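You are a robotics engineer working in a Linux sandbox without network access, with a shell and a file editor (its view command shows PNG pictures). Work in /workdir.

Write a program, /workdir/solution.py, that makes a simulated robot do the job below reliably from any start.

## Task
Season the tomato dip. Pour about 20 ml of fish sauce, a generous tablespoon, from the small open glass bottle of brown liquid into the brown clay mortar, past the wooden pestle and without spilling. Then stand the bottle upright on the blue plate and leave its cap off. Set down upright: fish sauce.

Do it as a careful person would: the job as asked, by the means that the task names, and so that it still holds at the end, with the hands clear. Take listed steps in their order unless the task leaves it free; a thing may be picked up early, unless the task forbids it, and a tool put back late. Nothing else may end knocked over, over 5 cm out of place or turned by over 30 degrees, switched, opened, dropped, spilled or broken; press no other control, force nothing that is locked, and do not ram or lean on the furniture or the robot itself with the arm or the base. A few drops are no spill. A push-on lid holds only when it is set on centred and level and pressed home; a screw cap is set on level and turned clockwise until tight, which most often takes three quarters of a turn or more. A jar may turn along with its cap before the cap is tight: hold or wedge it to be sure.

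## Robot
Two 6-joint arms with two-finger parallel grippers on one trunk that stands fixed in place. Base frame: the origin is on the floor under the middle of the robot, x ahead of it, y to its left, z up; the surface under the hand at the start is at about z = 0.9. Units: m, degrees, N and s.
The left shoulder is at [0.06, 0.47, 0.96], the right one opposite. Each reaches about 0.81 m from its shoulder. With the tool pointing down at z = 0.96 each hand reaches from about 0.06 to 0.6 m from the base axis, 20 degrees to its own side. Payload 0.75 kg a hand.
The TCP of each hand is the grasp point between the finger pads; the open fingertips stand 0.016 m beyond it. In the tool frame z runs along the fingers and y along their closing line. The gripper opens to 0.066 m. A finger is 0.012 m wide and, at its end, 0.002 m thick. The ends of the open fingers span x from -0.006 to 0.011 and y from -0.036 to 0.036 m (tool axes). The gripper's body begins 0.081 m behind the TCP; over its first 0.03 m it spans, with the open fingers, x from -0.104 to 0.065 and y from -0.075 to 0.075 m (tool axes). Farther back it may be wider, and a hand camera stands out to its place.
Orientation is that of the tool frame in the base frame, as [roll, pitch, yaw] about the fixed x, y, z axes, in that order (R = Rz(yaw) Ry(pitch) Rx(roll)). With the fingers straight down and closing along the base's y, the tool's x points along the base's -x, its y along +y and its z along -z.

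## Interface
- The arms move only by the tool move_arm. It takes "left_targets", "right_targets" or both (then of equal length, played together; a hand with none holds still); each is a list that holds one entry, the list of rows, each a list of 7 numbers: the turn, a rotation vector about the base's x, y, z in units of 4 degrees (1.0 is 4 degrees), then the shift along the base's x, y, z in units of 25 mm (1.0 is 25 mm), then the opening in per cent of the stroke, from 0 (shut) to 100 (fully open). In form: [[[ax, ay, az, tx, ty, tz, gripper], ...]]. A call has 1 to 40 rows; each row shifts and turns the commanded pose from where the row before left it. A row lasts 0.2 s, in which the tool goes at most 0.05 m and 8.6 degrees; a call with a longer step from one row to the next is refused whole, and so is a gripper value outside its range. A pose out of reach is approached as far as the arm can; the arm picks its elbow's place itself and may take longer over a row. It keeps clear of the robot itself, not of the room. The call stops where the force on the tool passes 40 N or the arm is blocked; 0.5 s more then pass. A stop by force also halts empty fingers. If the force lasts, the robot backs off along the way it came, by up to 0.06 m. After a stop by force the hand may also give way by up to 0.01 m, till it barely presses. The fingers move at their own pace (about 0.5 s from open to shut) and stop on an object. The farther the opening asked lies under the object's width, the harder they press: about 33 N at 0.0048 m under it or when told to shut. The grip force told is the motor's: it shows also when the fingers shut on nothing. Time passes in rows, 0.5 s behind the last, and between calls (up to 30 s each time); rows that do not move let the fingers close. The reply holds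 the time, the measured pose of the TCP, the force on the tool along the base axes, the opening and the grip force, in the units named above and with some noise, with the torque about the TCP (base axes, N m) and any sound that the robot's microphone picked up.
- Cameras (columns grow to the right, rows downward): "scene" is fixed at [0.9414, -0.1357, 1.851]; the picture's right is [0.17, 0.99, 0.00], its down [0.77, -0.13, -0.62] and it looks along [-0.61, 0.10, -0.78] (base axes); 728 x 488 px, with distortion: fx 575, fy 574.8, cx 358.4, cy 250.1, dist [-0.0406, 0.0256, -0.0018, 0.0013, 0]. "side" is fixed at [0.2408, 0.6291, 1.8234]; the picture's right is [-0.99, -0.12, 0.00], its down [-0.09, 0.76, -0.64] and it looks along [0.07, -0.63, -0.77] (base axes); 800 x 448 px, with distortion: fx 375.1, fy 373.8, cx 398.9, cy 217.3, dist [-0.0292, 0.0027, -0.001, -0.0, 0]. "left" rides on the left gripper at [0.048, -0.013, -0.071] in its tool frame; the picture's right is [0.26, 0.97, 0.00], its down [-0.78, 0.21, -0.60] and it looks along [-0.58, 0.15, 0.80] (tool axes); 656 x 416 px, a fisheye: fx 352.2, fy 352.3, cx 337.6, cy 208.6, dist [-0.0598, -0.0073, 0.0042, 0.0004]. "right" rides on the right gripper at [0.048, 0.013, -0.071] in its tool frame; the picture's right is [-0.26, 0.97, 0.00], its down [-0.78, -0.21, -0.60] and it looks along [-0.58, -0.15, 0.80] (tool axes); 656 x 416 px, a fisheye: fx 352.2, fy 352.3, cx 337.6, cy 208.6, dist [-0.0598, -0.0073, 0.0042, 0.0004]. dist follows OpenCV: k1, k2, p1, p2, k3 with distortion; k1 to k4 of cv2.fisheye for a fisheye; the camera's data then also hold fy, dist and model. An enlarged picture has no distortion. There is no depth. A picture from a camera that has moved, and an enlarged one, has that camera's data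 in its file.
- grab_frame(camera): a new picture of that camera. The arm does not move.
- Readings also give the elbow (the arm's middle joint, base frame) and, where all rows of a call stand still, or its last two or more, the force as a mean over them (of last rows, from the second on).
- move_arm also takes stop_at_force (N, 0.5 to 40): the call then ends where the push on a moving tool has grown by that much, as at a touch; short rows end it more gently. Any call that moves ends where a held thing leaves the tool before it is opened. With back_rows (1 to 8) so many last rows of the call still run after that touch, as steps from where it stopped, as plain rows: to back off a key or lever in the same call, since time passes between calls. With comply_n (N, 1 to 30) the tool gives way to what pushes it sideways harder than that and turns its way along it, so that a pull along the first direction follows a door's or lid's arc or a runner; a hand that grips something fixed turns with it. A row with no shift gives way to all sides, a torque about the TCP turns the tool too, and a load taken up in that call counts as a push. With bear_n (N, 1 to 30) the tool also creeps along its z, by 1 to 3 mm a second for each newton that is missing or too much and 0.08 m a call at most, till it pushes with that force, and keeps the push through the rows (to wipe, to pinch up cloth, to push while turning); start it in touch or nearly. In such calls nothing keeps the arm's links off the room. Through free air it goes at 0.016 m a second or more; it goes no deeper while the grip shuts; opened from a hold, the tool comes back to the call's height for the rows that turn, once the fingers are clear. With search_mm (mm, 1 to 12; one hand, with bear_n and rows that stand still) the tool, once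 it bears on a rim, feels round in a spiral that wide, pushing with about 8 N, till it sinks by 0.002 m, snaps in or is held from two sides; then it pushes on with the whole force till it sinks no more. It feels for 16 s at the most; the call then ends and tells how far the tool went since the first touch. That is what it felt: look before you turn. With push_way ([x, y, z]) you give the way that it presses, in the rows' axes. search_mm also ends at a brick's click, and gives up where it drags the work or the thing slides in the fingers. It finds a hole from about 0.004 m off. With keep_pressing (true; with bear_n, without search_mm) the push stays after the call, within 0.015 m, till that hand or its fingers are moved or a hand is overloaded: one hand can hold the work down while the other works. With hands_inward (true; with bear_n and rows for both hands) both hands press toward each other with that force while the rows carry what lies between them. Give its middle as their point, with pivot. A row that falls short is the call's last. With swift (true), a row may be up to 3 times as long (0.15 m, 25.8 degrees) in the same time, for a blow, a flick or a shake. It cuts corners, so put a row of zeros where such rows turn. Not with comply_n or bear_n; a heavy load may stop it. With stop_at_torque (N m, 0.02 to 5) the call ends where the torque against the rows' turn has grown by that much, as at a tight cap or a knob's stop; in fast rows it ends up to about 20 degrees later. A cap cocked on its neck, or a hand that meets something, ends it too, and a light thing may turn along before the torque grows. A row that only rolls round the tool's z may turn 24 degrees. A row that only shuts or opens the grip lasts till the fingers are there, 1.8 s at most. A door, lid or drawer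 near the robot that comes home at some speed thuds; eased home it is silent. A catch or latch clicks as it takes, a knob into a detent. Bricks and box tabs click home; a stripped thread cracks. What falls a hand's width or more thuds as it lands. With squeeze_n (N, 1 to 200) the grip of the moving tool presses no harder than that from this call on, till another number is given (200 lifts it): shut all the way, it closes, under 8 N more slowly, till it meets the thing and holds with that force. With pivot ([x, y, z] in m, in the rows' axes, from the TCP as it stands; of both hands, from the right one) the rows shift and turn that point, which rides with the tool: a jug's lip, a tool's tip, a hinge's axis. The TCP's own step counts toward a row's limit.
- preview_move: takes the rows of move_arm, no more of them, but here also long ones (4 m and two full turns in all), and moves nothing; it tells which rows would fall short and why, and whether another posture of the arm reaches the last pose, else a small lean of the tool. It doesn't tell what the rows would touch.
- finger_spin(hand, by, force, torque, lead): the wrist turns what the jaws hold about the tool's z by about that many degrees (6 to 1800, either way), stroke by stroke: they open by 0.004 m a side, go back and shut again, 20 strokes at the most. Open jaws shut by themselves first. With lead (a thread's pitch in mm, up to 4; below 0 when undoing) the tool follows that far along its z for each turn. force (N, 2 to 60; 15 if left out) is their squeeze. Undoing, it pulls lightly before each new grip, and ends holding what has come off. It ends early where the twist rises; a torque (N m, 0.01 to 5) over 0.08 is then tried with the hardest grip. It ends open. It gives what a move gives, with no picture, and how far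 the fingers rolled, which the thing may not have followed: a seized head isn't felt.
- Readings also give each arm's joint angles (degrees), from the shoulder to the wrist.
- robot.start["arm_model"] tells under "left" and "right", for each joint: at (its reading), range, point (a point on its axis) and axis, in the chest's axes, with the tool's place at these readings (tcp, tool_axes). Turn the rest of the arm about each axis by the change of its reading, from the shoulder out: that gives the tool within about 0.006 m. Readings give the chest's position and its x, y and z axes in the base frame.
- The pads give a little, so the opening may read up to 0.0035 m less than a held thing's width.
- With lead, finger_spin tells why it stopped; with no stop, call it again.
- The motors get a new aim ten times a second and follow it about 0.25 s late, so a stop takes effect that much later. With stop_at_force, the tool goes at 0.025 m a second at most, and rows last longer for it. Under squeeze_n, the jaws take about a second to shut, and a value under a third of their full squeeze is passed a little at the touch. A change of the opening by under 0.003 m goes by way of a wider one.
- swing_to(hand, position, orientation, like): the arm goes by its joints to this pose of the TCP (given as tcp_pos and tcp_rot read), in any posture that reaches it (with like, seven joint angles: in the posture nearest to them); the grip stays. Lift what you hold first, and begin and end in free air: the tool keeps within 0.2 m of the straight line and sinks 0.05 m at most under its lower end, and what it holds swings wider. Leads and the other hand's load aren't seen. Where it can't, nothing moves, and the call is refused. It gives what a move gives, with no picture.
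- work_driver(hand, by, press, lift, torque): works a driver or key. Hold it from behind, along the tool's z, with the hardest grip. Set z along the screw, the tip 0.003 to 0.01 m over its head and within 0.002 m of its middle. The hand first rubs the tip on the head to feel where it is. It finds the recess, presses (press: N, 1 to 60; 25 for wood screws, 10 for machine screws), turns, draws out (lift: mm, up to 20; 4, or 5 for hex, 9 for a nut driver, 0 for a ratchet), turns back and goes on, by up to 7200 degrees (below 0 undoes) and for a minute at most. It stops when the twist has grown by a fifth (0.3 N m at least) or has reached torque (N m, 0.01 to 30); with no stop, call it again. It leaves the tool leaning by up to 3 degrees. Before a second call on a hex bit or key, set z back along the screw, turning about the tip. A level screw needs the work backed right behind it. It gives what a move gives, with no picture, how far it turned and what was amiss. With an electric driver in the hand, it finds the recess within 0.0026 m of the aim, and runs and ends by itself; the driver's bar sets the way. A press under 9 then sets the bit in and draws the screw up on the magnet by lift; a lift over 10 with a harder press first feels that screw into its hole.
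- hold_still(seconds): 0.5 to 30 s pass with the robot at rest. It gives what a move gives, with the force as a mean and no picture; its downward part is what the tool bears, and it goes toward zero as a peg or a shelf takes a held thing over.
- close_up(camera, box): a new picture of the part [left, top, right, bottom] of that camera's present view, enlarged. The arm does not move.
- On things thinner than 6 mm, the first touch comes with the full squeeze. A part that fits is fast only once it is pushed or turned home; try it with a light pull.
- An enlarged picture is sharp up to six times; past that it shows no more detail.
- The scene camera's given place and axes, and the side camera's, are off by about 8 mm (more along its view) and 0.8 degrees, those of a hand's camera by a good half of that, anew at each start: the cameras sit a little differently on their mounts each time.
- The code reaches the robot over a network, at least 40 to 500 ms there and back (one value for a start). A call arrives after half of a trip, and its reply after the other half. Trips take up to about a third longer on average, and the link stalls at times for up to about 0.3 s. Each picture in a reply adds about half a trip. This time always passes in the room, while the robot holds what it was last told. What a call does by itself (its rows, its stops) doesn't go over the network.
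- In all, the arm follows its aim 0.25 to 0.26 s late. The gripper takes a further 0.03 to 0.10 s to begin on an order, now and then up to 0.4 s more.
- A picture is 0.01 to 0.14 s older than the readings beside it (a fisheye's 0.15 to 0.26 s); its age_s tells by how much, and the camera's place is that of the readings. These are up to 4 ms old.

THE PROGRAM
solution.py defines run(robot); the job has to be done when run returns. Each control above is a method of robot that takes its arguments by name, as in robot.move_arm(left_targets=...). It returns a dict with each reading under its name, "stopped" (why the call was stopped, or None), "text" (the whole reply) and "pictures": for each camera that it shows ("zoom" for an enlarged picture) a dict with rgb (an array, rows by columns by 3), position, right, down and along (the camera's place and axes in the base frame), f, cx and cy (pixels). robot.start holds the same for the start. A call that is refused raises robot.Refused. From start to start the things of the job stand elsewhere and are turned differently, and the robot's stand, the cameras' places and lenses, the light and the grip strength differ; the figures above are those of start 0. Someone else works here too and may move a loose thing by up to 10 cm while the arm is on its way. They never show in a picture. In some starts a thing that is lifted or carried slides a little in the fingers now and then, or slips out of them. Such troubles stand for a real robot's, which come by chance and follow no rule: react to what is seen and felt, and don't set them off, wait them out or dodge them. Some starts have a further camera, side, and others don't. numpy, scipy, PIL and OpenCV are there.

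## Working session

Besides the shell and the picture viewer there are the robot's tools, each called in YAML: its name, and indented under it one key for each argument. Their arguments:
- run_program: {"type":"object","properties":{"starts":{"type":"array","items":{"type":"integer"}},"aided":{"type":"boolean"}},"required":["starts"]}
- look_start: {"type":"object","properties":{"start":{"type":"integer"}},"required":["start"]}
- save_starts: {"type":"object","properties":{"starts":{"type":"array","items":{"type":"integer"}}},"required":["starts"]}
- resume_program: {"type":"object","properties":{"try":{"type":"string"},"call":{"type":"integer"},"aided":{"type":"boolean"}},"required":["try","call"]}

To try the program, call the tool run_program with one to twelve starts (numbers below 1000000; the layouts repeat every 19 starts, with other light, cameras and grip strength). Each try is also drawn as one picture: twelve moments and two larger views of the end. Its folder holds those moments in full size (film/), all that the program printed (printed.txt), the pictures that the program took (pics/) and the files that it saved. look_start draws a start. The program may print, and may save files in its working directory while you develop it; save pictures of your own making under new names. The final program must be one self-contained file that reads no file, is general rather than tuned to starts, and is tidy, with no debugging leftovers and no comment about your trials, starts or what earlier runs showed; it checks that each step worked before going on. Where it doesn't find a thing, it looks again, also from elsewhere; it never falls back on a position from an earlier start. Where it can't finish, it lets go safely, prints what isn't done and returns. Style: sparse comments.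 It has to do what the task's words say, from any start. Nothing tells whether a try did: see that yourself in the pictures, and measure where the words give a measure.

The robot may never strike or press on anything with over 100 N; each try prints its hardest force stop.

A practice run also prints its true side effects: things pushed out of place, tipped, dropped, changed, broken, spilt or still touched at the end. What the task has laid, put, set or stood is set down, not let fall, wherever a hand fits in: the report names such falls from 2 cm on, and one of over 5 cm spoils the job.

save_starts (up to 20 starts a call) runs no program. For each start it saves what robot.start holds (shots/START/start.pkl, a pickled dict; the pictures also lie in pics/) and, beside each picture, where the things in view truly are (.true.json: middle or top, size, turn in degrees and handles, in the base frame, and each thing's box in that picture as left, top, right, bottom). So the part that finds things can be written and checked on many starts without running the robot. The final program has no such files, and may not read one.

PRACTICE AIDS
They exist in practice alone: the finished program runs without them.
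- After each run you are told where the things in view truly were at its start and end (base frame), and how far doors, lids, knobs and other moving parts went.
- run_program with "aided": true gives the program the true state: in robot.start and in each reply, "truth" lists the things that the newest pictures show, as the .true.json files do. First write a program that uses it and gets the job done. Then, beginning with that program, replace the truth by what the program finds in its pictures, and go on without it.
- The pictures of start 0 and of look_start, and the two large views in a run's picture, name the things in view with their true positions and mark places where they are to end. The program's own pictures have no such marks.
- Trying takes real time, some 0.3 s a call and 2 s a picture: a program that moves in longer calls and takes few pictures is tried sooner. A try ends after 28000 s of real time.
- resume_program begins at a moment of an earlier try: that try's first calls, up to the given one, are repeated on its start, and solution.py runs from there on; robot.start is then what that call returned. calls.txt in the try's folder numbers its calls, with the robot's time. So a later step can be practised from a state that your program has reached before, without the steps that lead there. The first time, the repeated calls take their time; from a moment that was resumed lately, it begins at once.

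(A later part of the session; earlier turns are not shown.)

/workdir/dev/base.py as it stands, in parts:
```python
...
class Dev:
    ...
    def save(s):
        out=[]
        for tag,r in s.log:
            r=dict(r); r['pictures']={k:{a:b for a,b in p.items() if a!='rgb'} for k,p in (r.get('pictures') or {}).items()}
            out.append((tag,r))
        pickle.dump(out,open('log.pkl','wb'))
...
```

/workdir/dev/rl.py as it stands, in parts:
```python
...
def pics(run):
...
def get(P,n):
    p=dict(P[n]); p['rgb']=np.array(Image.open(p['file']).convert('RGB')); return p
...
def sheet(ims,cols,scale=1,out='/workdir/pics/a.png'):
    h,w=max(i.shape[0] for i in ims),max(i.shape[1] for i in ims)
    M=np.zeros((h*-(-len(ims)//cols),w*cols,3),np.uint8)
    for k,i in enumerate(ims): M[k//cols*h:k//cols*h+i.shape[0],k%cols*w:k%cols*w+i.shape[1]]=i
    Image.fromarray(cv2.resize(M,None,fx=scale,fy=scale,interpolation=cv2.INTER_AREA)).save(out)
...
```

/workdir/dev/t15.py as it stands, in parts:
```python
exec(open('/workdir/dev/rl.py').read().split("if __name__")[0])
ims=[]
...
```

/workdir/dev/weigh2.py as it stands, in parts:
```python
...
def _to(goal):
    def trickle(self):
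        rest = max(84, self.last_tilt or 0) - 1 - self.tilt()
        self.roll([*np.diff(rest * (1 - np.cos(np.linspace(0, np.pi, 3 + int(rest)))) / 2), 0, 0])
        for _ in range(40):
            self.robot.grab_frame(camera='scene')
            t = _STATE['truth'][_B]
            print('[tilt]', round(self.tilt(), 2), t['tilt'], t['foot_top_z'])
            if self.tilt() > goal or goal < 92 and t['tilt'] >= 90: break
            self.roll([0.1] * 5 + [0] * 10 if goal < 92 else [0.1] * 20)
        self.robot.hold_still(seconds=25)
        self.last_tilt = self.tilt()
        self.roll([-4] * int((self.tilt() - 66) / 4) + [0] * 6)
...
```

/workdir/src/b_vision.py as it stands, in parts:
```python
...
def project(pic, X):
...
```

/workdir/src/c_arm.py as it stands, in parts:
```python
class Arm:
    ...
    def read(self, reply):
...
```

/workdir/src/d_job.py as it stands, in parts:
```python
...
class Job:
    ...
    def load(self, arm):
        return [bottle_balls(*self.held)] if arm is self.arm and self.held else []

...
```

run_program:
  starts: [100,101,102,103,104,105,106,107,108,109]

```text
start 100: the program ran to its end; ended at 265 s after 229 calls; force stops 0; side effects: none; picture: runs/018_start100/film.png
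truly, at the start (base frame, m): fish sauce bottle middle [0.456, -0.039, 0.986], turned 22.0 degrees; clay mortar middle [0.52, -0.2, 0.981], turned -90.0 degrees; dinner plate middle [0.432, 0.224, 0.912], turned -174.0 degrees; wooden pestle middle [0.579, -0.173, 1.058], turned -168.0 degrees; kitchen scale tare button middle [0.634, 0.36, 0.919], slid to -0.0 (shut 0.0, open 0.002)
truly, at the end (base frame, m): fish sauce bottle middle [0.411, 0.184, 0.993], turned 63.0 degrees; clay mortar middle [0.52, -0.2, 0.981], turned -90.0 degrees; dinner plate middle [0.432, 0.224, 0.912], turned -174.0 degrees; wooden pestle middle [0.579, -0.173, 1.057], turned -168.0 degrees; kitchen scale tare button middle [0.634, 0.36, 0.919], slid to -0.0 (shut 0.0, open 0.002)
truly, parts that move: kitchen scale tare button slides from 0 (shut) to 2 (open) mm: -0 at the start, -0 to -0 on the way, -0 at the end; top drawer slides from 0 (shut) to 475 (open) mm: 0 at the start, 0 to 0 on the way, 0 at the end
Poured 21.7 ml; the bottle stands on the plate.
END 229 263.6 cpu 13.542326216

start 101: the program ran to its end; ended at 138 s after 132 calls; force stops 0; side effects: none; picture: runs/018_start101/film.png
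truly, at the start (base frame, m): fish sauce bottle middle [0.46, 0.129, 0.986], turned 72.0 degrees; clay mortar middle [0.47, -0.05, 0.981], turned -90.0 degrees; dinner plate middle [0.41, 0.32, 0.912], turned -90.0 degrees; kitchen scale tare button middle [0.584, 0.51, 0.919], slid to -0.0 (shut 0.0, open 0.002)
truly, at the end (base frame, m): fish sauce bottle middle [0.423, 0.324, 0.993], turned 97.0 degrees; clay mortar middle [0.47, -0.05, 0.981], turned -90.0 degrees; dinner plate middle [0.41, 0.32, 0.912], turned -90.0 degrees; kitchen scale tare button middle [0.584, 0.51, 0.919], slid to -0.0 (shut 0.0, open 0.002); tongs middle [0.686, 0.435, 0.915], turned 2.0 degrees; kitchen scale middle [0.67, 0.565, 0.909], turned -90.0 degrees
truly, parts that move: kitchen scale tare button slides from 0 (shut) to 2 (open) mm: -0 at the start, -0 to -0 on the way, -0 at the end; top drawer slides from 0 (shut) to 475 (open) mm: 0 at the start, 0 to 0 on the way, 0 at the end
Poured 19.9 ml; the bottle stands on the plate.
END 132 137.1 cpu 9.52017341

start 102: the program ran to its end; ended at 301 s after 296 calls; force stops 0; side effects: none; picture: runs/018_start102/film.png
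truly, at the start (base frame, m): fish sauce bottle middle [0.48, 0.112, 0.986], turned 104.0 degrees; clay mortar middle [0.47, -0.05, 0.981], turned -90.0 degrees; dinner plate middle [0.41, 0.32, 0.912], turned -90.0 degrees; kitchen scale tare button middle [0.584, 0.51, 0.919], slid to -0.0 (shut 0.0, open 0.002)
truly, at the end (base frame, m): fish sauce bottle middle [0.418, 0.317, 0.993], turned 157.0 degrees; clay mortar middle [0.47, -0.05, 0.981], turned -90.0 degrees; dinner plate middle [0.41, 0.32, 0.912], turned -90.0 degrees; kitchen scale tare button middle [0.584, 0.51, 0.919], slid to -0.0 (shut 0.0, open 0.002); tongs middle [0.686, 0.435, 0.915], turned 2.0 degrees; kitchen scale middle [0.67, 0.565, 0.909], turned -90.0 degrees
truly, parts that move: kitchen scale tare button slides from 0 (shut) to 2 (open) mm: -0 at the start, -0 to -0 on the way, -0 at the end; top drawer slides from 0 (shut) to 475 (open) mm: 0 at the start, 0 to 0 on the way, 0 at the end
Trouble: the bottle slid in the fingers.
Poured 18.1 ml; the bottle stands on the plate.
END 296 300.9 cpu 18.166046648

start 103: the program ran to its end; ended at 176 s after 178 calls; force stops 0; side effects: none; picture: runs/018_start103/film.png
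truly, at the start (base frame, m): fish sauce bottle middle [0.436, 0.123, 0.986], turned 170.0 degrees; clay mortar middle [0.47, -0.05, 0.981], turned -90.0 degrees; dinner plate middle [0.41, 0.32, 0.912], turned -90.0 degrees; kitchen scale tare button middle [0.584, 0.51, 0.919], slid to -0.0 (shut 0.0, open 0.002); tongs middle [0.686, 0.435, 0.915], turned 2.0 degrees
truly, at the end (base frame, m): fish sauce bottle middle [0.407, 0.321, 0.993], turned -152.0 degrees; clay mortar middle [0.47, -0.05, 0.981], turned -90.0 degrees; dinner plate middle [0.41, 0.32, 0.912], turned -90.0 degrees; kitchen scale tare button middle [0.584, 0.51, 0.919], slid to -0.0 (shut 0.0, open 0.002); tongs middle [0.686, 0.435, 0.915], turned 2.0 degrees; kitchen scale middle [0.67, 0.565, 0.909], turned -90.0 degrees
truly, parts that move: kitchen scale tare button slides from 0 (shut) to 2 (open) mm: -0 at the start, -0 to -0 on the way, -0 at the end
Poured 18.9 ml; the bottle stands on the plate.
END 178 175.2 cpu 11.823317317

start 104: the program ran to its end; ended at 214 s after 183 calls; force stops 0; side effects: none; picture: runs/018_start104/film.png
truly, at the start (base frame, m): fish sauce bottle middle [0.43, -0.082, 0.986], turned -22.0 degrees; clay mortar middle [0.47, -0.25, 0.981], turned -90.0 degrees; dinner plate middle [0.358, 0.195, 0.912], turned 7.0 degrees; spring onion slice middle [0.428, -0.27, 0.946], turned -126.0 degrees; spring onion slice middle [0.451, -0.27, 0.951], turned 153.0 degrees; roasted chilli middle [0.431, -0.267, 0.939], turned -50.0 degrees; spring onion slice middle [0.44, -0.263, 0.945], turned -137.0 degrees; spring onion slice middle [0.428, -0.248, 0.95], turned -135.0 degrees; roasted garlic clove middle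 [0.424, -0.249, 0.944], turned -108.0 degrees; roasted shallot piece middle [0.455, -0.275, 0.937], turned -6.0 degrees; roasted shallot piece middle [0.423, -0.232, 0.953], turned -108.0 degrees; roasted shallot piece middle [0.435, -0.253, 0.937], turned -31.0 degrees; spring onion slice middle [0.436, -0.236, 0.948], turned -168.0 degrees; roasted shallot piece middle [0.476, -0.283, 0.931], turned -16.0 degrees; spring onion slice middle [0.478, -0.272, 0.938], turned -105.0 degrees; roasted garlic clove middle [0.444, -0.24, 0.939], turned -131.0 degrees
truly, at the end (base frame, m): fish sauce bottle middle [0.354, 0.192, 0.993], turned 28.0 degrees; clay mortar middle [0.47, -0.25, 0.981], turned -90.0 degrees; dinner plate middle [0.358, 0.195, 0.912], turned 7.0 degrees; spring onion slice middle [0.455, -0.27, 0.95], turned 167.0 degrees; spring onion slice middle [0.441, -0.263, 0.943], turned -143.0 degrees; roasted garlic clove middle [0.425, -0.249, 0.943], turned -110.0 degrees; roasted shallot piece middle [0.457, -0.275, 0.936], turned -4.0 degrees; roasted shallot piece middle [0.423, -0.233, 0.951], turned -103.0 degrees; spring onion slice middle [0.435, -0.237, 0.948], turned 179.0 degrees; spring onion slice middle [0.477, -0.269, 0.937], turned -94.0 degrees; roasted garlic clove middle [0.443, -0.24, 0.939], turned -129.0 degrees; wooden pestle middle [0.529, -0.223, 1.057], turned -168.0 degrees; roasted shallot piece middle [0.435, -0.218, 0.95], turned 47.0 degrees; roasted shallot piece middle [0.496, -0.276, 0.935], turned -6.0 degrees; roasted shallot piece middle [0.448, -0.218, 0.943], turned 54.0 degrees; kitchen scale tare button middle [0.584, 0.31, 0.919], slid to -0.0 (shut 0.0, open 0.002)
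truly, parts that move: kitchen scale tare button slides from 0 (shut) to 2 (open) mm: -0 at the start, -0 to -0 on the way, -0 at the end
Poured 20.7 ml; the bottle stands on the plate.
END 183 212.9 cpu 11.777542725

start 105: the program ran to its end; ended at 152 s after 120 calls; force stops 0; side effects: chilli was pushed out of place; garlic was pushed out of place; shallot was pushed out of place; shallot was pushed out of place; chilli was pushed out of place; garlic was pushed out of place; picture: runs/018_start105/film.png
truly, at the start (base frame, m): fish sauce bottle middle [0.468, 0.118, 0.986], turned -58.0 degrees; clay mortar middle [0.47, -0.05, 0.981], turned -90.0 degrees; dinner plate middle [0.363, 0.332, 0.912], turned -9.0 degrees; kitchen scale tare button middle [0.584, 0.51, 0.919], slid to -0.0 (shut 0.0, open 0.002)
truly, at the end (base frame, m): fish sauce bottle middle [0.358, 0.327, 0.993], turned -18.0 degrees; clay mortar middle [0.47, -0.05, 0.981], turned -90.0 degrees; dinner plate middle [0.363, 0.332, 0.912], turned -9.0 degrees; kitchen scale tare button middle [0.584, 0.51, 0.919], slid to -0.0 (shut 0.0, open 0.002); tongs middle [0.686, 0.435, 0.915], turned 2.0 degrees
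truly, parts that move: kitchen scale tare button slides from 0 (shut) to 2 (open) mm: -0 at the start, -0 to -0 on the way, -0 at the end
Poured 25.2 ml; the bottle stands on the plate.
END 120 150.8 cpu 9.996990088

start 106: the program ran to its end; ended at 289 s after 261 calls; force stops 0; side effects: none; picture: runs/018_start106/film.png
truly, at the start (base frame, m): fish sauce bottle middle [0.434, -0.093, 0.986], turned -60.0 degrees; clay mortar middle [0.47, -0.25, 0.981], turned -90.0 degrees; dinner plate middle [0.361, 0.16, 0.912], turned 8.0 degrees; spring onion slice middle [0.428, -0.27, 0.946], turned -126.0 degrees; roasted shallot piece middle [0.44, -0.284, 0.939], turned -49.0 degrees; spring onion slice middle [0.451, -0.27, 0.951], turned 153.0 degrees; roasted chilli middle [0.431, -0.267, 0.939], turned -50.0 degrees; spring onion slice middle [0.44, -0.263, 0.945], turned -137.0 degrees; roasted garlic clove middle [0.424, -0.249, 0.944], turned -108.0 degrees; roasted shallot piece middle [0.455, -0.275, 0.937], turned -6.0 degrees; roasted shallot piece middle [0.423, -0.232, 0.953], turned -108.0 degrees; roasted shallot piece middle [0.435, -0.253, 0.937], turned -31.0 degrees; spring onion slice middle [0.436, -0.236, 0.948], turned -168.0 degrees; roasted chilli middle [0.451, -0.26, 0.932], turned -61.0 degrees; spring onion slice middle [0.478, -0.272, 0.938], turned -105.0 degrees; roasted garlic clove middle [0.444, -0.24, 0.939], turned -131.0 degrees
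truly, at the end (base frame, m): fish sauce bottle middle [0.362, 0.158, 0.993], turned -16.0 degrees; clay mortar middle [0.47, -0.25, 0.981], turned -90.0 degrees; dinner plate middle [0.361, 0.16, 0.912], turned 8.0 degrees; spring onion slice middle [0.43, -0.271, 0.945], turned -132.0 degrees; roasted shallot piece middle [0.441, -0.285, 0.938], turned -48.0 degrees; spring onion slice middle [0.455, -0.273, 0.95], turned 154.0 degrees; roasted garlic clove middle [0.425, -0.249, 0.943], turned -113.0 degrees; roasted shallot piece middle [0.456, -0.275, 0.936], turned -5.0 degrees; roasted shallot piece middle [0.423, -0.234, 0.951], turned -107.0 degrees; roasted shallot piece middle [0.437, -0.254, 0.934], turned -33.0 degrees; spring onion slice middle [0.435, -0.239, 0.947], turned 173.0 degrees; spring onion slice middle [0.478, -0.272, 0.937], turned -102.0 degrees; wooden pestle middle [0.529, -0.223, 1.057], turned -168.0 degrees; roasted shallot piece middle [0.435, -0.218, 0.95], turned 48.0 degrees; kitchen scale tare button middle [0.584, 0.31, 0.919], slid to -0.0 (shut 0.0, open 0.002); top drawer middle [0.497, -0.45, 0.779], slid to 0.0 (shut 0.0, open 0.475)
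truly, parts that move: kitchen scale tare button slides from 0 (shut) to 2 (open) mm: -0 at the start, -0 to -0 on the way, -0 at the end; top drawer slides from 0 (shut) to 475 (open) mm: 0 at the start, 0 to 0 on the way, 0 at the end
Poured 18.1 ml; the bottle stands on the plate.
END 261 287.7 cpu 15.512536148

start 107: the program ran to its end; ended at 359 s after 225 calls; force stops 0; side effects: none; picture: runs/018_start107/film.png
truly, at the start (base frame, m): fish sauce bottle middle [0.479, -0.13, 0.986], turned -9.0 degrees; clay mortar middle [0.52, -0.3, 0.981], turned -90.0 degrees; dinner plate middle [0.43, 0.092, 0.912], turned -3.0 degrees; spring onion slice middle [0.478, -0.32, 0.946], turned -126.0 degrees; roasted chilli middle [0.481, -0.317, 0.939], turned -50.0 degrees; roasted garlic clove middle [0.474, -0.299, 0.944], turned -108.0 degrees; roasted shallot piece middle [0.473, -0.282, 0.953], turned -108.0 degrees; spring onion slice middle [0.486, -0.286, 0.948], turned -168.0 degrees; roasted shallot piece middle [0.485, -0.267, 0.951], turned 48.0 degrees; wooden pestle middle [0.579, -0.273, 1.058], turned -168.0 degrees; roasted shallot piece middle [0.498, -0.268, 0.944], turned 56.0 degrees; roasted shallot piece middle [0.546, -0.326, 0.935], turned -5.0 degrees
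truly, at the end (base frame, m): fish sauce bottle middle [0.437, 0.1, 0.993], turned 14.0 degrees; clay mortar middle [0.52, -0.3, 0.981], turned -90.0 degrees; dinner plate middle [0.43, 0.092, 0.912], turned -3.0 degrees; roasted garlic clove middle [0.477, -0.3, 0.944], turned -59.0 degrees; roasted shallot piece middle [0.473, -0.283, 0.951], turned -101.0 degrees; spring onion slice middle [0.486, -0.287, 0.947], turned 175.0 degrees; roasted shallot piece middle [0.485, -0.268, 0.95], turned 46.0 degrees; wooden pestle middle [0.579, -0.273, 1.057], turned -168.0 degrees; roasted shallot piece middle [0.498, -0.268, 0.943], turned 54.0 degrees; roasted shallot piece middle [0.546, -0.326, 0.935], turned -6.0 degrees; top drawer middle [0.547, -0.5, 0.779], slid to 0.0 (shut 0.0, open 0.475)
truly, parts that move: top drawer slides from 0 (shut) to 475 (open) mm: 0 at the start, 0 to 0 on the way, 0 at the end; kitchen scale tare button slides from 0 (shut) to 2 (open) mm: -0 at the start, -0 to -0 on the way, -0 at the end
The level does not show; going by the drops seen.
Trouble: the bottle slid in the fingers.
Poured 21.5 ml; the bottle stands on the plate.
END 225 356.0 cpu 17.698538194

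start 108: the program ran to its end; ended at 365 s after 329 calls; force stops 0; side effects: none; picture: runs/018_start108/film.png
truly, at the start (base frame, m): fish sauce bottle middle [0.367, -0.131, 0.986], turned -42.0 degrees; clay mortar middle [0.47, -0.3, 0.981], turned -90.0 degrees; dinner plate middle [0.358, 0.117, 0.912], turned 177.0 degrees; spring onion slice middle [0.428, -0.32, 0.946], turned -126.0 degrees; roasted shallot piece middle [0.44, -0.334, 0.939], turned -49.0 degrees; spring onion slice middle [0.451, -0.32, 0.951], turned 153.0 degrees; roasted chilli middle [0.431, -0.317, 0.939], turned -50.0 degrees; spring onion slice middle [0.44, -0.313, 0.945], turned -137.0 degrees; roasted garlic clove middle [0.424, -0.299, 0.944], turned -108.0 degrees; roasted shallot piece middle [0.423, -0.282, 0.953], turned -108.0 degrees; roasted shallot piece middle [0.455, -0.325, 0.937], turned -6.0 degrees; roasted shallot piece middle [0.435, -0.303, 0.937], turned -31.0 degrees; spring onion slice middle [0.436, -0.286, 0.948], turned -168.0 degrees; roasted chilli middle [0.451, -0.31, 0.932], turned -61.0 degrees; wooden pestle middle [0.529, -0.273, 1.058], turned -168.0 degrees; roasted garlic clove middle [0.444, -0.29, 0.939], turned -131.0 degrees
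truly, at the end (base frame, m): fish sauce bottle middle [0.356, 0.109, 0.993], turned -28.0 degrees; clay mortar middle [0.47, -0.3, 0.981], turned -90.0 degrees; dinner plate middle [0.358, 0.117, 0.912], turned 177.0 degrees; spring onion slice middle [0.43, -0.321, 0.945], turned -133.0 degrees; roasted shallot piece middle [0.441, -0.334, 0.939], turned -48.0 degrees; spring onion slice middle [0.452, -0.321, 0.95], turned 149.0 degrees; roasted garlic clove middle [0.425, -0.299, 0.942], turned -111.0 degrees; roasted shallot piece middle [0.423, -0.283, 0.951], turned -106.0 degrees; roasted shallot piece middle [0.456, -0.325, 0.936], turned -5.0 degrees; spring onion slice middle [0.435, -0.288, 0.947], turned 174.0 degrees; wooden pestle middle [0.529, -0.273, 1.057], turned -168.0 degrees; spring onion slice middle [0.478, -0.322, 0.937], turned -105.0 degrees; roasted shallot piece middle [0.435, -0.267, 0.95], turned 47.0 degrees; roasted shallot piece middle [0.448, -0.268, 0.943], turned 54.0 degrees; top drawer middle [0.497, -0.5, 0.779], slid to 0.0 (shut 0.0, open 0.475); kitchen scale tare button middle [0.584, 0.26, 0.919], slid to -0.0 (shut 0.0, open 0.002)
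truly, parts that move: top drawer slides from 0 (shut) to 475 (open) mm: 0 at the start, 0 to 0 on the way, 0 at the end; kitchen scale tare button slides from 0 (shut) to 2 (open) mm: -0 at the start, -0 to -0 on the way, -0 at the end
Trouble: the bottle slid in the fingers.
Poured 19.5 ml; the bottle stands on the plate.
END 329 364.2 cpu 20.809771833

start 109: the program ran to its end; ended at 185 s after 129 calls; force stops 0; side effects: none; picture: runs/018_start109/film.png
truly, at the start (base frame, m): fish sauce bottle middle [0.473, -0.122, 0.986], turned 100.0 degrees; clay mortar middle [0.47, -0.3, 0.981], turned -90.0 degrees; dinner plate middle [0.41, 0.07, 0.912], turned -90.0 degrees; spring onion slice middle [0.428, -0.32, 0.946], turned -126.0 degrees; spring onion slice middle [0.451, -0.32, 0.951], turned 153.0 degrees; roasted shallot piece middle [0.455, -0.325, 0.937], turned -6.0 degrees; roasted shallot piece middle [0.463, -0.338, 0.933], turned -101.0 degrees; roasted chilli middle [0.451, -0.31, 0.932], turned -61.0 degrees; spring onion slice middle [0.481, -0.333, 0.937], turned -93.0 degrees; wooden pestle middle [0.529, -0.273, 1.058], turned -168.0 degrees; roasted shallot piece middle [0.476, -0.333, 0.931], turned -16.0 degrees; spring onion slice middle [0.478, -0.322, 0.938], turned -105.0 degrees; roasted shallot piece middle [0.448, -0.268, 0.944], turned 56.0 degrees; roasted shallot piece middle [0.496, -0.326, 0.935], turned -5.0 degrees; kitchen scale tare button middle [0.584, 0.26, 0.919], slid to -0.0 (shut 0.0, open 0.002); top drawer middle [0.497, -0.5, 0.779], slid to 0.0 (shut 0.0, open 0.475)
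truly, at the end (base frame, m): fish sauce bottle middle [0.415, 0.069, 0.993], turned 144.0 degrees; clay mortar middle [0.47, -0.3, 0.981], turned -90.0 degrees; dinner plate middle [0.41, 0.07, 0.912], turned -90.0 degrees; roasted shallot piece middle [0.467, -0.331, 0.936], turned 10.0 degrees; spring onion slice middle [0.46, -0.316, 0.934], turned -122.0 degrees; roasted shallot piece middle [0.474, -0.336, 0.931], turned -14.0 degrees; wooden pestle middle [0.529, -0.273, 1.057], turned -168.0 degrees; roasted chilli middle [0.455, -0.314, 0.927], turned -65.0 degrees; roasted shallot piece middle [0.48, -0.328, 0.929], turned 131.0 degrees; spring onion slice middle [0.468, -0.313, 0.925], turned -62.0 degrees; spring onion slice middle [0.479, -0.317, 0.93], turned -34.0 degrees; roasted shallot piece middle [0.448, -0.268, 0.942], turned 46.0 degrees; roasted shallot piece middle [0.492, -0.317, 0.935], turned -112.0 degrees; top drawer middle [0.497, -0.5, 0.779], slid to 0.0 (shut 0.0, open 0.475); kitchen scale tare button middle [0.584, 0.26, 0.919], slid to -0.0 (shut 0.0, open 0.002)
truly, parts that move: kitchen scale tare button slides from 0 (shut) to 2 (open) mm: -0 at the start, -0 to -0 on the way, -0 at the end; top drawer slides from 0 (shut) to 475 (open) mm: 0 at the start, 0 to 0 on the way, 0 at the end
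Poured 18.1 ml; the bottle stands on the plate.
END 129 182.8 cpu 9.610234914
```

```bash
cd /workdir && python3 dev/sm.py 018; grep -v spot_ runs/018_start105/trace.txt | cut -c1-190 | sed -n 18,90p; ls runs/018_start105 runs/018_start105/film
```

```text
018_start100: right again#16 hold#36(69/0/1) =0.0 [7@84.6: 213 62 212 97 0 176 @86.2] est12.2 hold#94(74/-1/1) =15.2 ~[7@87.0: 111 128 @87.1] est19.0 =16.6 [4@86.7: 56 0 @86.7] est17.5 =17.1 hold#165(79/0/4) [7@87.7: 303 @87.7] est21.9 =21.7 low4 
018_start101: left again#18 hold#38(74/1/1) hold#46(78/1/3) =0.0 hold#52(85/1/6)! [7@84.4: 151 149 141 39 0 89 200 @86.0] est12.3 =19.9 low-4 
018_start102: left hold#27(68/0/1) hold#34(75/-1/3) =0.0 hold#40(78/-2/4) [7@84.9: 113 52 0 227 226 84 58 0 @85.6] est12.1 =9.1 [5@85.2: 31 0 161 179 @86.1] est15.1 =14.4 hold#132(80/-2/5)! [7@86.2: 113 216 @86.2] est19.7 hold#164(84/-2/7)! =17.5  «Trouble: the bottle slid in the fingers.»low-2 left hold#222(71/-1/0) =17.3 hold#235(79/-2/4) [6@86.0: 65 69 @86.0] est19.4 hold#265(83/-2/7)! =18.1 low-6 
018_start103: left hold#31(68/-1/1) =0.0 [8@85.4: 117 110 0 0 0 115 149 159 121 @86.5] est12.3 =17.5 hold#110(71/-5/1) [9@88.2: 76 86 @88.2] est20.0 =18.9 hold#155(81/-9/2)! low-3 
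018_start104: right hold#32(67/1/0) =0.0 [6@84.6: 97 145 34 102 104 136 135 @85.3] est12.1 =9.5 [7@86.3: 204 153 @86.3] est15.2 =17.7 [5@86.6: 182 @86.6] est20.6 =20.7 low-6 
018_start105: left again#18 hold#40(69/0/0) hold#47(71/-6/2) =0.0 hold#53(72/-9/2) [6@84.2: 90 201 57 191 162 87 @85.4] est12.6 hold#93(77/-11/7) =25.2 low-1 
018_start106: right again#15 hold#37(70/0/0) =0.0 ~[9@85.1: 181 109 149 0 0 ~123 134 206 @86.0] est14.4 =14.2 [7@86.4: 80 118 0 @86.8] est17.4 =16.6 [4@86.6: 130 @86.6] est18.7 =17.5 [4@86.3: 37 0 @86.3] est18.0 =17.3 [5@86.1: 32 93 @86.2] est19.2 =18.1 low-6 
018_start107: right again#16 hold#40(72/1/2) hold#50(150/-8/2)! NOLEVEL#53 NOLEVEL#56 NOLEVEL#59  «The level does not show; going by the drops seen.»=0.0  «Trouble: the bottle slid in the fingers.»UNSEEN#61 hold#61(140/-8/2)! MOVED#63 hold#67(150/-8/1)! low1 right hold#110(69/0/1) =0.0 [8@85.1: 112 0 0 207 @86.8] est5.1 =11.8 [5@87.3: 237 166 @87.3] est18.2 hold#194(74/-1/2) =21.5 low-4 
018_start108: right again#17 hold#43(86/14/12)! low15 hold#72(69/0/1) =0.0 [8@84.8: 92 179 253 112 66 0 @85.7] est11.2 hold#130(76/-5/1) =8.1 hold#135(79/-6/0)! [6@85.9: 98 0 223 293 @86.4] est17.9 =14.0  «Trouble: the bottle slid in the fingers.»MOVED#173 low-1 right hold#229(69/0/1) =13.8 [5@86.3: 32 207 @86.7] est17.6 hold#266(70/-3/0) =17.3 hold#271(74/-5/2) [7@87.4: 114 @87.4] est19.1 hold#299(90/-6/1)! =19.5 hold#306(98/-6/0)! low-3 
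018_start109: right hold#35(67/2/0) hold#44(71/-5/1) =0.0 [8@85.6: 211 227 124 33 0 35 0 @86.2] est10.1 =18.1 low-3 
[ 31  35.2] sight  -> ([0.4686 0.1207 0.8998] [ 0.0048 -0.0026  1.    ]) [0.6389 0.6944 0.5357] tcp [0.4435 0.1292 0.9765]
[ 35  40.0] sight  -> ([0.4682 0.1206 0.9001] [ 0.0067 -0.0043  1.    ]) [0.6944 0.5    0.4286] tcp [0.4688 0.1205 0.9688]
[ 35  40.0] close_in ( left) -> True trim [-0.0669  0.2003  0.2408]
[ 40  45.6] sight  -> ([0.4667 0.1229 0.9238] [ 0.0125 -0.0134  0.9998]) [0.5833 0.3611 0.5   ] tcp [0.4678 0.1213 0.9928]
[ 40  45.6] measure_hold () -> True h 0.0691 out -0.0004 lean 0.1 w 0.0491
[ 41  45.6] find_mortar  -> ([ 0.471  -0.048   0.9001] 0.86897165) 
[ 41  45.6] locate  -> None mortar [ 0.471  -0.048   0.9001]
[ 45  52.8] find_mortar  -> ([ 0.471  -0.048   0.9001] 0.8557696) 
[ 45  52.8] locate  -> None mortar [ 0.471  -0.048   0.9001]
[ 45  52.8] has_moved ( mortar) -> False 
[ 45  52.8] carry_to_mortar () -> (160 10 1 0.0700 -30.0000) 
[ 47  55.5] sight  -> ([0.4556 0.1909 1.0514] [-0.0356 -0.0037  0.9994]) [0.6389 0.3333 0.4643] tcp [0.4588 0.1878 1.1228]
[ 47  55.5] measure_hold () -> True h 0.0712 out -0.0060 lean 1.6 w 0.0474
[ 48  59.5] swing (right [ 58.5051  36.9324  19.539    2.0374  49.3593 163.4047]) -> None q [ 58.4513  37.1934  20.4005   1.9291  49.7749 163.2636]
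[ 50  59.5] sauce_level  -> (0.0700 0.7677) 
[ 50  59.5] read_level () -> 0.0700 [0.3056 0.6389 0.9286]
[ 50  59.5] measure_dose  -> None poured 0.0
[ 51  59.5] find_mortar  -> ([ 0.471  -0.048   0.9001] 0.8562035) 
[ 51  59.5] locate  -> None mortar [ 0.471  -0.048   0.9001]
[ 51  59.5] has_moved ( mortar) -> False 
[ 53  66.8] sight  -> ([0.4465 0.1403 1.0844] [-0.0495 -0.8951  0.443 ]) [0.5278 0.4444 0.4643] tcp [0.4516 0.074  1.1142]
[ 53  66.8] measure_hold () -> True h 0.0723 out -0.0086 lean 2.4 w 0.0467
[ 54  66.8] find_mortar  -> ([ 0.47   -0.048   0.9001] 0.85764927) 
[ 54  66.8] locate  -> None mortar [ 0.47   -0.048   0.9001]
[ 54  66.8] has_moved ( mortar) -> False 
[ 56  74.4] roll  -> None tilt 80.28 rows 23
[ 57  76.3] roll  -> None tilt 81.51 rows 5
[ 59  76.3] view_shifted  -> False 
[ 59  76.3] stream () -> 0.0000 tilt 81.51
[ 60  78.5] roll  -> None tilt 82.27 rows 3
[ 62  78.5] view_shifted  -> False 
[ 62  78.5] stream () -> 0.0000 tilt 82.27
[ 63  80.8] roll  -> None tilt 82.55 rows 3
[ 65  80.8] view_shifted  -> False 
[ 65  80.8] stream () -> 0.0000 tilt 82.55
[ 66  83.0] roll  -> None tilt 83.31 rows 3
[ 68  83.0] view_shifted  -> False 
[ 68  83.0] stream () -> 0.0000 tilt 83.31
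[ 69  85.3] roll  -> None tilt 83.87 rows 3
[ 71  85.3] view_shifted  -> False 
[ 71  85.3] stream () -> 0.0000 tilt 83.87
[ 72  87.6] roll  -> None tilt 84.25 rows 3
[ 74  87.6] view_shifted  -> False 
[ 74  87.6] stream () -> 1.4448 tilt 84.25
[ 75  89.8] roll  -> None tilt 84.63 rows 3
[ 77  89.8] view_shifted  -> False 
[ 77  89.8] stream () -> 3.2122 tilt 84.63
[ 78  91.8] roll  -> None tilt 84.72 rows 1
[ 80  91.8] view_shifted  -> False 
[ 80  91.8] stream () -> 0.9041 tilt 84.72
[ 81  94.1] roll  -> None tilt 85.39 rows 3
[ 83  94.1] view_shifted  -> False 
[ 83  94.1] stream () -> 3.0521 tilt 85.39
[ 84  96.0] roll  -> None tilt 85.39 rows 1
[ 86  96.0] view_shifted  -> False 
[ 86  96.0] stream () -> 2.5958 tilt 85.39
[ 87  97.8] roll  -> None tilt 85.39 rows 1
[ 89  97.8] view_shifted  -> False 
[ 89  97.8] stream () -> 1.3855 tilt 85.39
[ 90 101.5] roll  -> None tilt 67.21 rows 10
[ 90 101.5] trickle () -> None est 12.6
[ 93 109.7] sight  -> ([0.4657 0.1874 1.0372] [-0.0767  0.0199  0.9969]) [0.4444 0.6389 0.4643] tcp [0.4714 0.1844 1.115 ]
[ 93 109.7] measure_hold () -> True h 0.0771 out -0.0113 lean 6.9 w 0.0465
[ 95 109.7] sauce_level  -> (0.0576 0.7218) 
[ 95 109.7] read_level () -> 0.0576 [0.4722 0.1111 0.8929]
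[ 95 109.7] measure_dose  -> None poured 25.2
[ 96 109.7] find_plate  -> ([0.357  0.331  0.9001] 0.6326827) 
[ 96 109.7] locate  -> None plate [0.357  0.331  0.9001]
[ 97 115.0] swing (right [  0.0121  -7.9887  79.5502  -0.1063 108.8383  -0.1223]) -> None q [  0.3459  -6.7293  79.4563  -0.2075 108.5733   0.0797]
[100 120.4] sight  -> ([0.3568 0.3297 0.9439] [0.0045 0.0031 1.    ]) [0.4167 0.6944 0.4286] tcp [0.3691 0.3339 1.0209]
[100 120.4] measure_hold () -> True h 0.0770 out -0.0114 lean 6.8 w 0.0465
[101 120.4] find_plate  -> ([0.357  0.33   0.9001] 0.8344062) 
[101 120.4] locate  -> None plate [0.357  0.33   0.9001]
runs/018_start105:
calls.txt
film
film.png
log.pkl
pics
printed.txt
solution.py
trace.txt

runs/018_start105/film:
00_0s.png
01_2s.png
02_9s.png
03_26s.png
04_43s.png
05_53s.png
06_68s.png
07_86s.png
08_107s.png
09_121s.png
10_146s.png
11_152s.png
```

View /workdir/runs/018_start105/film.png

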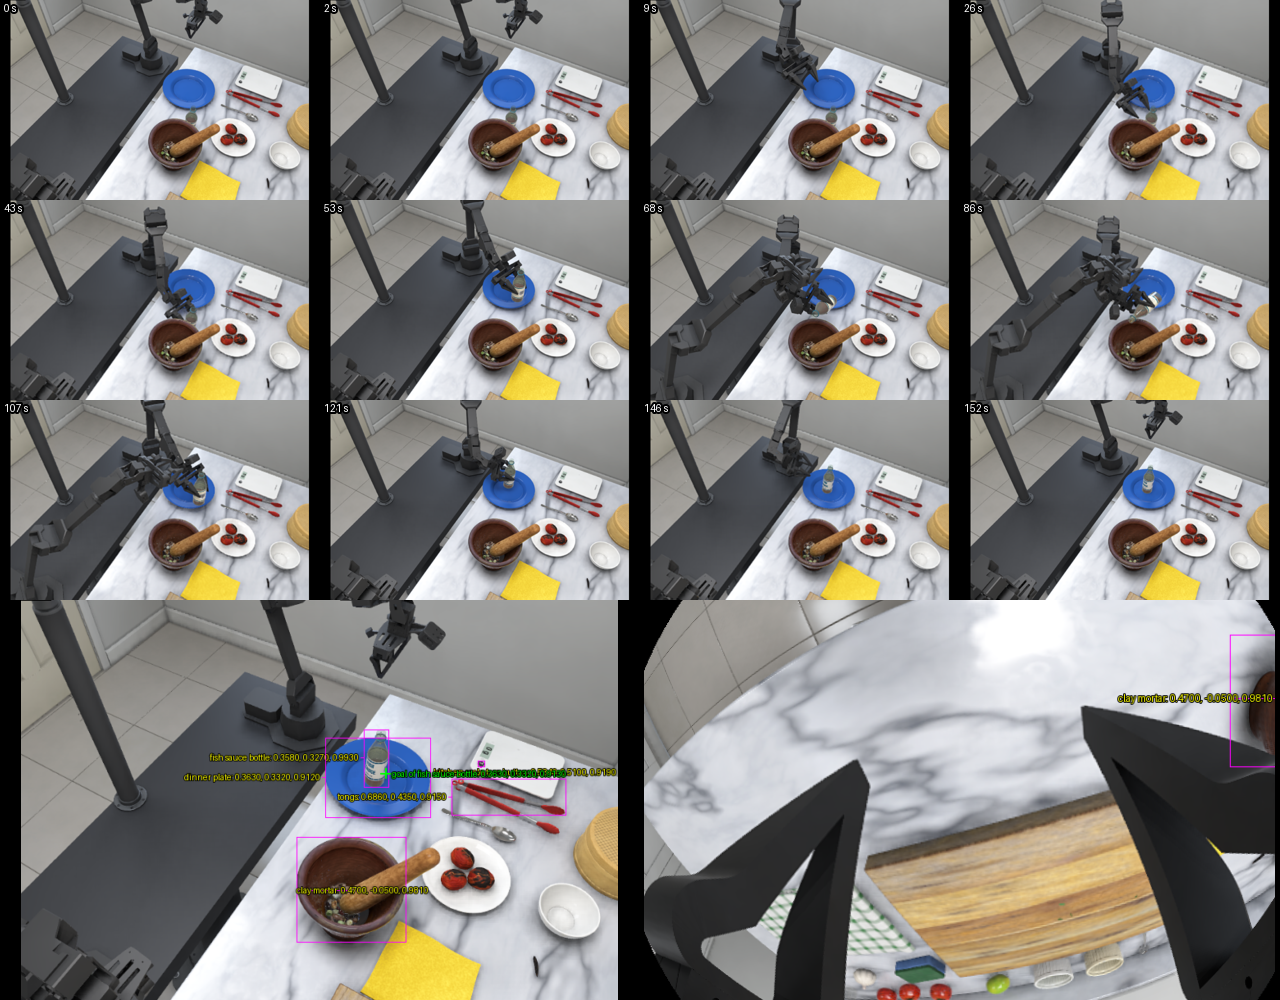

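```bash
cd /workdir && cat dev/rl.py; python3 - <<'E'
from PIL import Image
import glob
fs=sorted(glob.glob('runs/018_start105/film/*.png'))
ims=[Image.open(f) for f in fs]; print(ims[0].size)
W,H=ims[0].size; s=W/309
box=[int(x*s) for x in (145,112,210,172)]
out=Image.new('RGB',(6*260,2*240))
for i,im in enumerate(ims): out.paste(im.crop(box).resize((260,240),Image.LANCZOS),(i%6*260,i//6*240))
out.save('pics/a.png')
E
ls runs/018_start105/pics | tr '\n' ' '
```

```text
import pickle,glob,json,sys,os
from PIL import Image
for f in 'a_head b_vision'.split(): exec(open(f'/workdir/src/{f}.py').read())
np.set_printoptions(precision=4,suppress=True,linewidth=180)
def pics(run):
    d=glob.glob(f'/workdir/runs/*{run}')[0]
    log,P=pickle.load(open(d+'/log.pkl','rb'))
    fs=[f for f in sorted(glob.glob(d+'/pics/*.png'),key=lambda f:int(os.path.basename(f).split('_')[0])) if not os.path.basename(f).startswith('000')]
    assert len(fs)==len(P),(len(fs),len(P))
    calls={n:(name,kw,r) for n,name,kw,r in log}
    for (n,p),f in zip(sorted(P.items()),fs):
        p['file']=f; p['camera']=calls[n][1]['camera']; p['call']=calls[n][0]; p.pop('teal',None)
    return P
def get(P,n):
    p=dict(P[n]); p['rgb']=np.array(Image.open(p['file']).convert('RGB')); return p
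def overlay(p,fit=None):
    im=p['rgb'].copy(); fit=fit or p.get('fit')
    if fit:
        X,*_=teal_edges(fit[0],fit[1],p['position'])
        for u in project(p,fit[0]+X): cv2.circle(im,tuple(int(round(x)) for x in u),1,(255,0,0),-1)
    return im
def sheet(ims,cols,scale=1,out='/workdir/pics/a.png'):
    h,w=max(i.shape[0] for i in ims),max(i.shape[1] for i in ims)
    M=np.zeros((h*-(-len(ims)//cols),w*cols,3),np.uint8)
    for k,i in enumerate(ims): M[k//cols*h:k//cols*h+i.shape[0],k%cols*w:k%cols*w+i.shape[1]]=i
    Image.fromarray(cv2.resize(M,None,fx=scale,fy=scale,interpolation=cv2.INTER_AREA)).save(out)
if __name__=='__main__':
    ims=[]
    for a in sys.argv[3:]:
        run,ns=a.split(':'); P=pics(run)
        for n in ns.split(','):
            im=overlay(get(P,int(n))); cv2.putText(im,f'{run}:{n}',(4,16),0,.55,(255,0,255),2); ims.append(im)
    sheet(ims,int(sys.argv[1]),float(sys.argv[2]))
(640, 400)
000_left.json 000_left.png 000_right.json 000_right.png 000_scene.json 000_scene.png 000_side.json 000_side.png 001_scene.json 001_scene.png 002_scene.json 002_scene.png 003_side.json 003_side.png 004_scene.json 004_scene.png 005_scene.json 005_scene.png 006_zoom.json 006_zoom.png 009_scene.json 009_scene.png 010_zoom.json 010_zoom.png 017_zoom.json 017_zoom.png 018_zoom.json 018_zoom.png 019_zoom.json 019_zoom.png 020_scene.json 020_scene.png 023_zoom.json 023_zoom.png 029_zoom.json 029_zoom.png 035_zoom.json 035_zoom.png 040_zoom.json 040_zoom.png 041_zoom.json 041_zoom.png 042_zoom.json 042_zoom.png 046_zoom.json 046_zoom.png 047_scene.json 047_scene.png 052_scene.json 052_scene.png 054_zoom.json 054_zoom.png 057_right.json 057_right.png 058_zoom.json 058_zoom.png 059_scene.json 059_scene.png 062_zoom.json 062_zoom.png 063_scene.json 063_scene.png 068_zoom.json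 068_zoom.png 069_zoom.json 069_zoom.png 071_zoom.json 071_zoom.png 072_zoom.json 072_zoom.png 075_zoom.json 075_zoom.png 076_zoom.json 076_zoom.png 078_zoom.json 078_zoom.png 079_zoom.json 079_zoom.png 081_zoom.json 081_zoom.png 082_zoom.json 082_zoom.png 085_zoom.json 085_zoom.png 086_zoom.json 086_zoom.png 088_zoom.json 088_zoom.png 089_zoom.json 089_zoom.png 092_zoom.json 092_zoom.png 093_zoom.json 093_zoom.png 095_zoom.json 095_zoom.png 096_zoom.json 096_zoom.png 098_zoom.json 098_zoom.png 099_zoom.json 099_zoom.png 102_zoom.json 102_zoom.png 103_zoom.json 103_zoom.png 108_zoom.json 108_zoom.png 109_right.json 109_right.png 110_zoom.json 110_zoom.png 111_scene.json 111_scene.png 116_zoom.json 116_zoom.png 117_scene.json 117_scene.png 137_scene.json 137_scene.png 138_scene.json 138_scene.png 139_zoom.json 139_zoom.png 
```

View /workdir/pics/a.png

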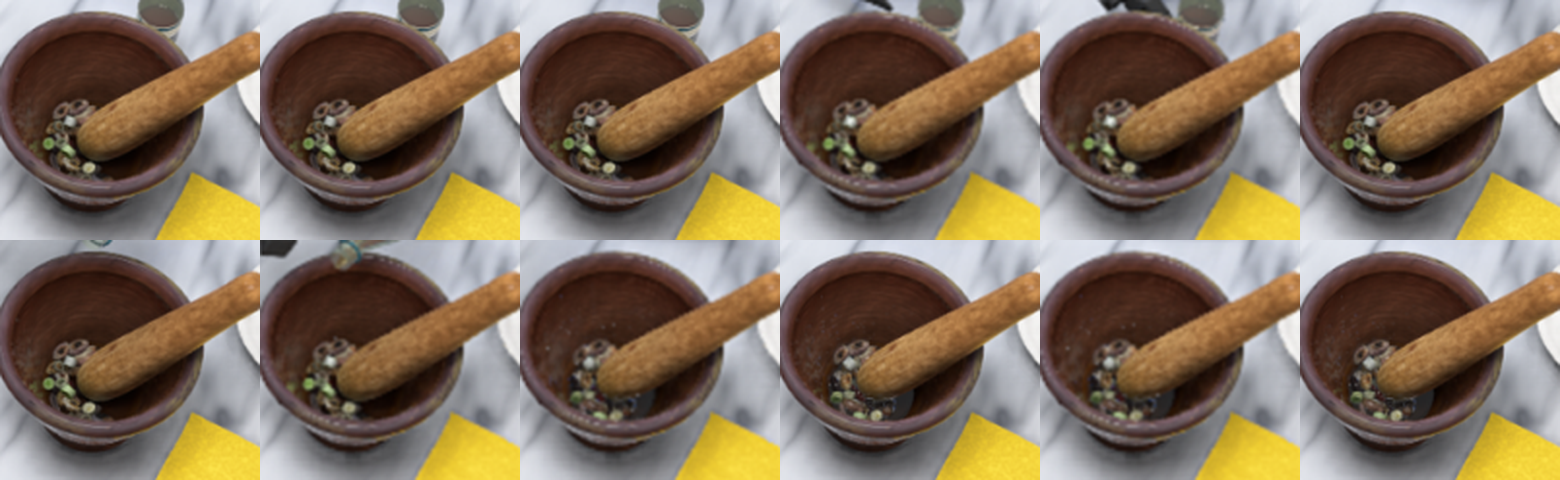

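```bash
cd /workdir && cat > dev/pieces.py <<'E'
import pickle,glob,sys,re,numpy as np
np.set_printoptions(precision=3,suppress=True,linewidth=200)
for d in sorted(sum([glob.glob(f'/workdir/runs/{a}*') for a in sys.argv[1:]],[])):
    try: log,P=pickle.load(open(d+'/log.pkl','rb'))
    except Exception as e: continue
    T=[(n,r.get('time_s'),r['truth']) for n,name,kw,r in log if r.get('truth')]
    if not T: continue
    print(d, re.findall(r'carry_to_mortar \(\) -> (.*)',open(d+'/trace.txt').read()))
    n,t,tr=max(T,key=lambda x:len(x[2])); print(n,t,len(tr)); 
    for x in tr[:40]: print(x)
    break
E
python3 dev/pieces.py 016_start53 | cut -c1-260
```

```text
/workdir/runs/016_start53 ['(160 10 1 0.0700 20.0000) ']
1 None 16
{'name': 'fish sauce bottle', 'centre': [0.461, -0.076, 0.986], 'size': [0.052, 0.052, 0.173], 'yaw': 98.0, 'tilt': 0, 'foot_top_z': [0.9, 1.073]}
{'name': 'clay mortar', 'centre': [0.47, -0.25, 0.981], 'size': [0.212, 0.212, 0.162], 'yaw': -90.0, 'tilt': 0, 'foot_top_z': [0.9, 1.062]}
{'name': 'dinner plate', 'centre': [0.41, 0.12, 0.912], 'size': [0.27, 0.266, 0.025], 'yaw': -90.0, 'tilt': 0, 'foot_top_z': [0.9, 0.925]}
{'name': 'spring onion slice', 'centre': [0.451, -0.27, 0.951], 'size': [0.014, 0.015, 0.01], 'yaw': 153.0, 'tilt': 95, 'foot_top_z': [0.941, 0.96]}
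{'name': 'spring onion slice', 'centre': [0.44, -0.263, 0.945], 'size': [0.012, 0.012, 0.008], 'yaw': -137.0, 'tilt': 31, 'foot_top_z': [0.937, 0.953]}
{'name': 'spring onion slice', 'centre': [0.428, -0.248, 0.95], 'size': [0.012, 0.011, 0.005], 'yaw': -135.0, 'tilt': 33, 'foot_top_z': [0.943, 0.956]}
{'name': 'roasted garlic clove', 'centre': [0.424, -0.249, 0.944], 'size': [0.02, 0.013, 0.01], 'yaw': -108.0, 'tilt': 20, 'foot_top_z': [0.936, 0.952]}
{'name': 'roasted shallot piece', 'centre': [0.455, -0.275, 0.937], 'size': [0.031, 0.022, 0.012], 'yaw': -6.0, 'tilt': 18, 'foot_top_z': [0.926, 0.947]}
{'name': 'roasted shallot piece', 'centre': [0.423, -0.232, 0.953], 'size': [0.024, 0.015, 0.009], 'yaw': -108.0, 'tilt': 25, 'foot_top_z': [0.943, 0.962]}
{'name': 'roasted shallot piece', 'centre': [0.435, -0.253, 0.937], 'size': [0.022, 0.017, 0.009], 'yaw': -31.0, 'tilt': 18, 'foot_top_z': [0.93, 0.945]}
{'name': 'spring onion slice', 'centre': [0.436, -0.236, 0.948], 'size': [0.014, 0.013, 0.011], 'yaw': -168.0, 'tilt': 68, 'foot_top_z': [0.939, 0.958]}
{'name': 'spring onion slice', 'centre': [0.478, -0.272, 0.938], 'size': [0.014, 0.013, 0.009], 'yaw': -105.0, 'tilt': 10, 'foot_top_z': [0.931, 0.944]}
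{'name': 'roasted garlic clove', 'centre': [0.432, -0.235, 0.937], 'size': [0.021, 0.013, 0.01], 'yaw': -59.0, 'tilt': 44, 'foot_top_z': [0.925, 0.949]}
{'name': 'roasted garlic clove', 'centre': [0.444, -0.24, 0.939], 'size': [0.017, 0.011, 0.008], 'yaw': -131.0, 'tilt': 12, 'foot_top_z': [0.933, 0.945]}
{'name': 'wooden pestle', 'centre': [0.529, -0.223, 1.058], 'size': [0.054, 0.054, 0.299], 'yaw': -168.0, 'tilt': 28, 'foot_top_z': [0.913, 1.203]}
{'name': 'roasted shallot piece', 'centre': [0.435, -0.217, 0.951], 'size': [0.027, 0.017, 0.01], 'yaw': 48.0, 'tilt': 17, 'foot_top_z': [0.942, 0.96]}
```

```bash
cd /workdir && cat > dev/pieces.py <<'E'
import pickle,glob,sys,re,numpy as np
np.set_printoptions(precision=3,suppress=True,linewidth=200)
for d in sorted(sum([glob.glob(f'/workdir/runs/{a}*') for a in sys.argv[1:]],[])):
    try: log,P=pickle.load(open(d+'/log.pkl','rb'))
    except Exception as e: continue
    t=0;T=[]
    for n,name,kw,r in log:
        t=r.get('time_s') or t
        if r.get('truth'): T.append((n,t,r['truth']))
    if not T: continue
    m=[x for _,_,tr in T for x in tr if x['name']=='clay mortar'][0]['centre']
    tr=open(d+'/trace.txt').read()
    s=d.split('/')[-1]+' '+' '.join(x.split()[0][1:] for x in re.findall(r'carry_to_mortar \(\) -> (.*)',tr))+' | '
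    pours=[float(x) for x in re.findall(r'([\d.]+)\] trickle',tr)]
    last=None
    for n,t,tr in T:
        # the garlic clove of size .02 x .013 x .01 and the shallot of .024
        for x in tr:
            if x['size']==[0.02,0.013,0.01]:
                v=np.round((np.array(x['centre'])-[m[0],m[1],.9])*1e3).astype(int)
                if last is None or np.abs(v-last).max()>1: s+=f'{t:.0f}s{v} '; last=v
    print(s,'pours',pours)
E
python3 dev/pieces.py 01[0-7]_ | cut -c1-260
```

```text
Traceback (most recent call last):
  File "/workdir/dev/pieces.py", line 19, in <module>
    if x['size']==[0.02,0.013,0.01]:
       ~^^^^^^^^
KeyError: 'size'
```

```bash
cd /workdir && cat > dev/heap.py <<'E'
import glob,sys,re,json
from PIL import Image,ImageDraw
import numpy as np
exec(open('/workdir/dev/rl.py').read().split("if __name__")[0])
ims=[]
for d in sorted(sum([glob.glob(f'/workdir/runs/{a}*') for a in sys.argv[1:]],[])):
    try: P=pics(d.split('/')[-1])
    except Exception as e: print(d,e); continue
    tr=open(d+'/trace.txt').read()
    m=re.findall(r'mortar \[(.*?)\]',tr)[-1]; m=np.array(list(map(float,m.split())))
    for cam in ('side','scene'):
        ns=[n for n in P if P[n]['camera']==cam and P[n]['call']=='grab_frame']
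        if ns: break
    ns=[n for n in P if P[n]['camera']=='scene' and P[n]['call']=='grab_frame']
    pair=[]
    for n in (ns[0],ns[-1]):
        p=get(P,n); u=project(P[ns[-1]],m+[0,0,.09]).astype(int)
        pair.append(cv2.resize(p['rgb'][u[1]-45:u[1]+45,u[0]-45:u[0]+45],None,fx=2,fy=2,interpolation=cv2.INTER_CUBIC))
    im=np.hstack(pair); cv2.putText(im,d.split('/')[-1].replace('start','')+' '+' '.join(x.split()[0][1:] for x in re.findall(r'carry_to_mortar \(\) -> (.*)',tr)),(4,14),0,.5,(255,255,0),1); ims.append(im)
sheet(ims,4)
E
python3 dev/heap.py 018 016
```

```text
(no output)
```

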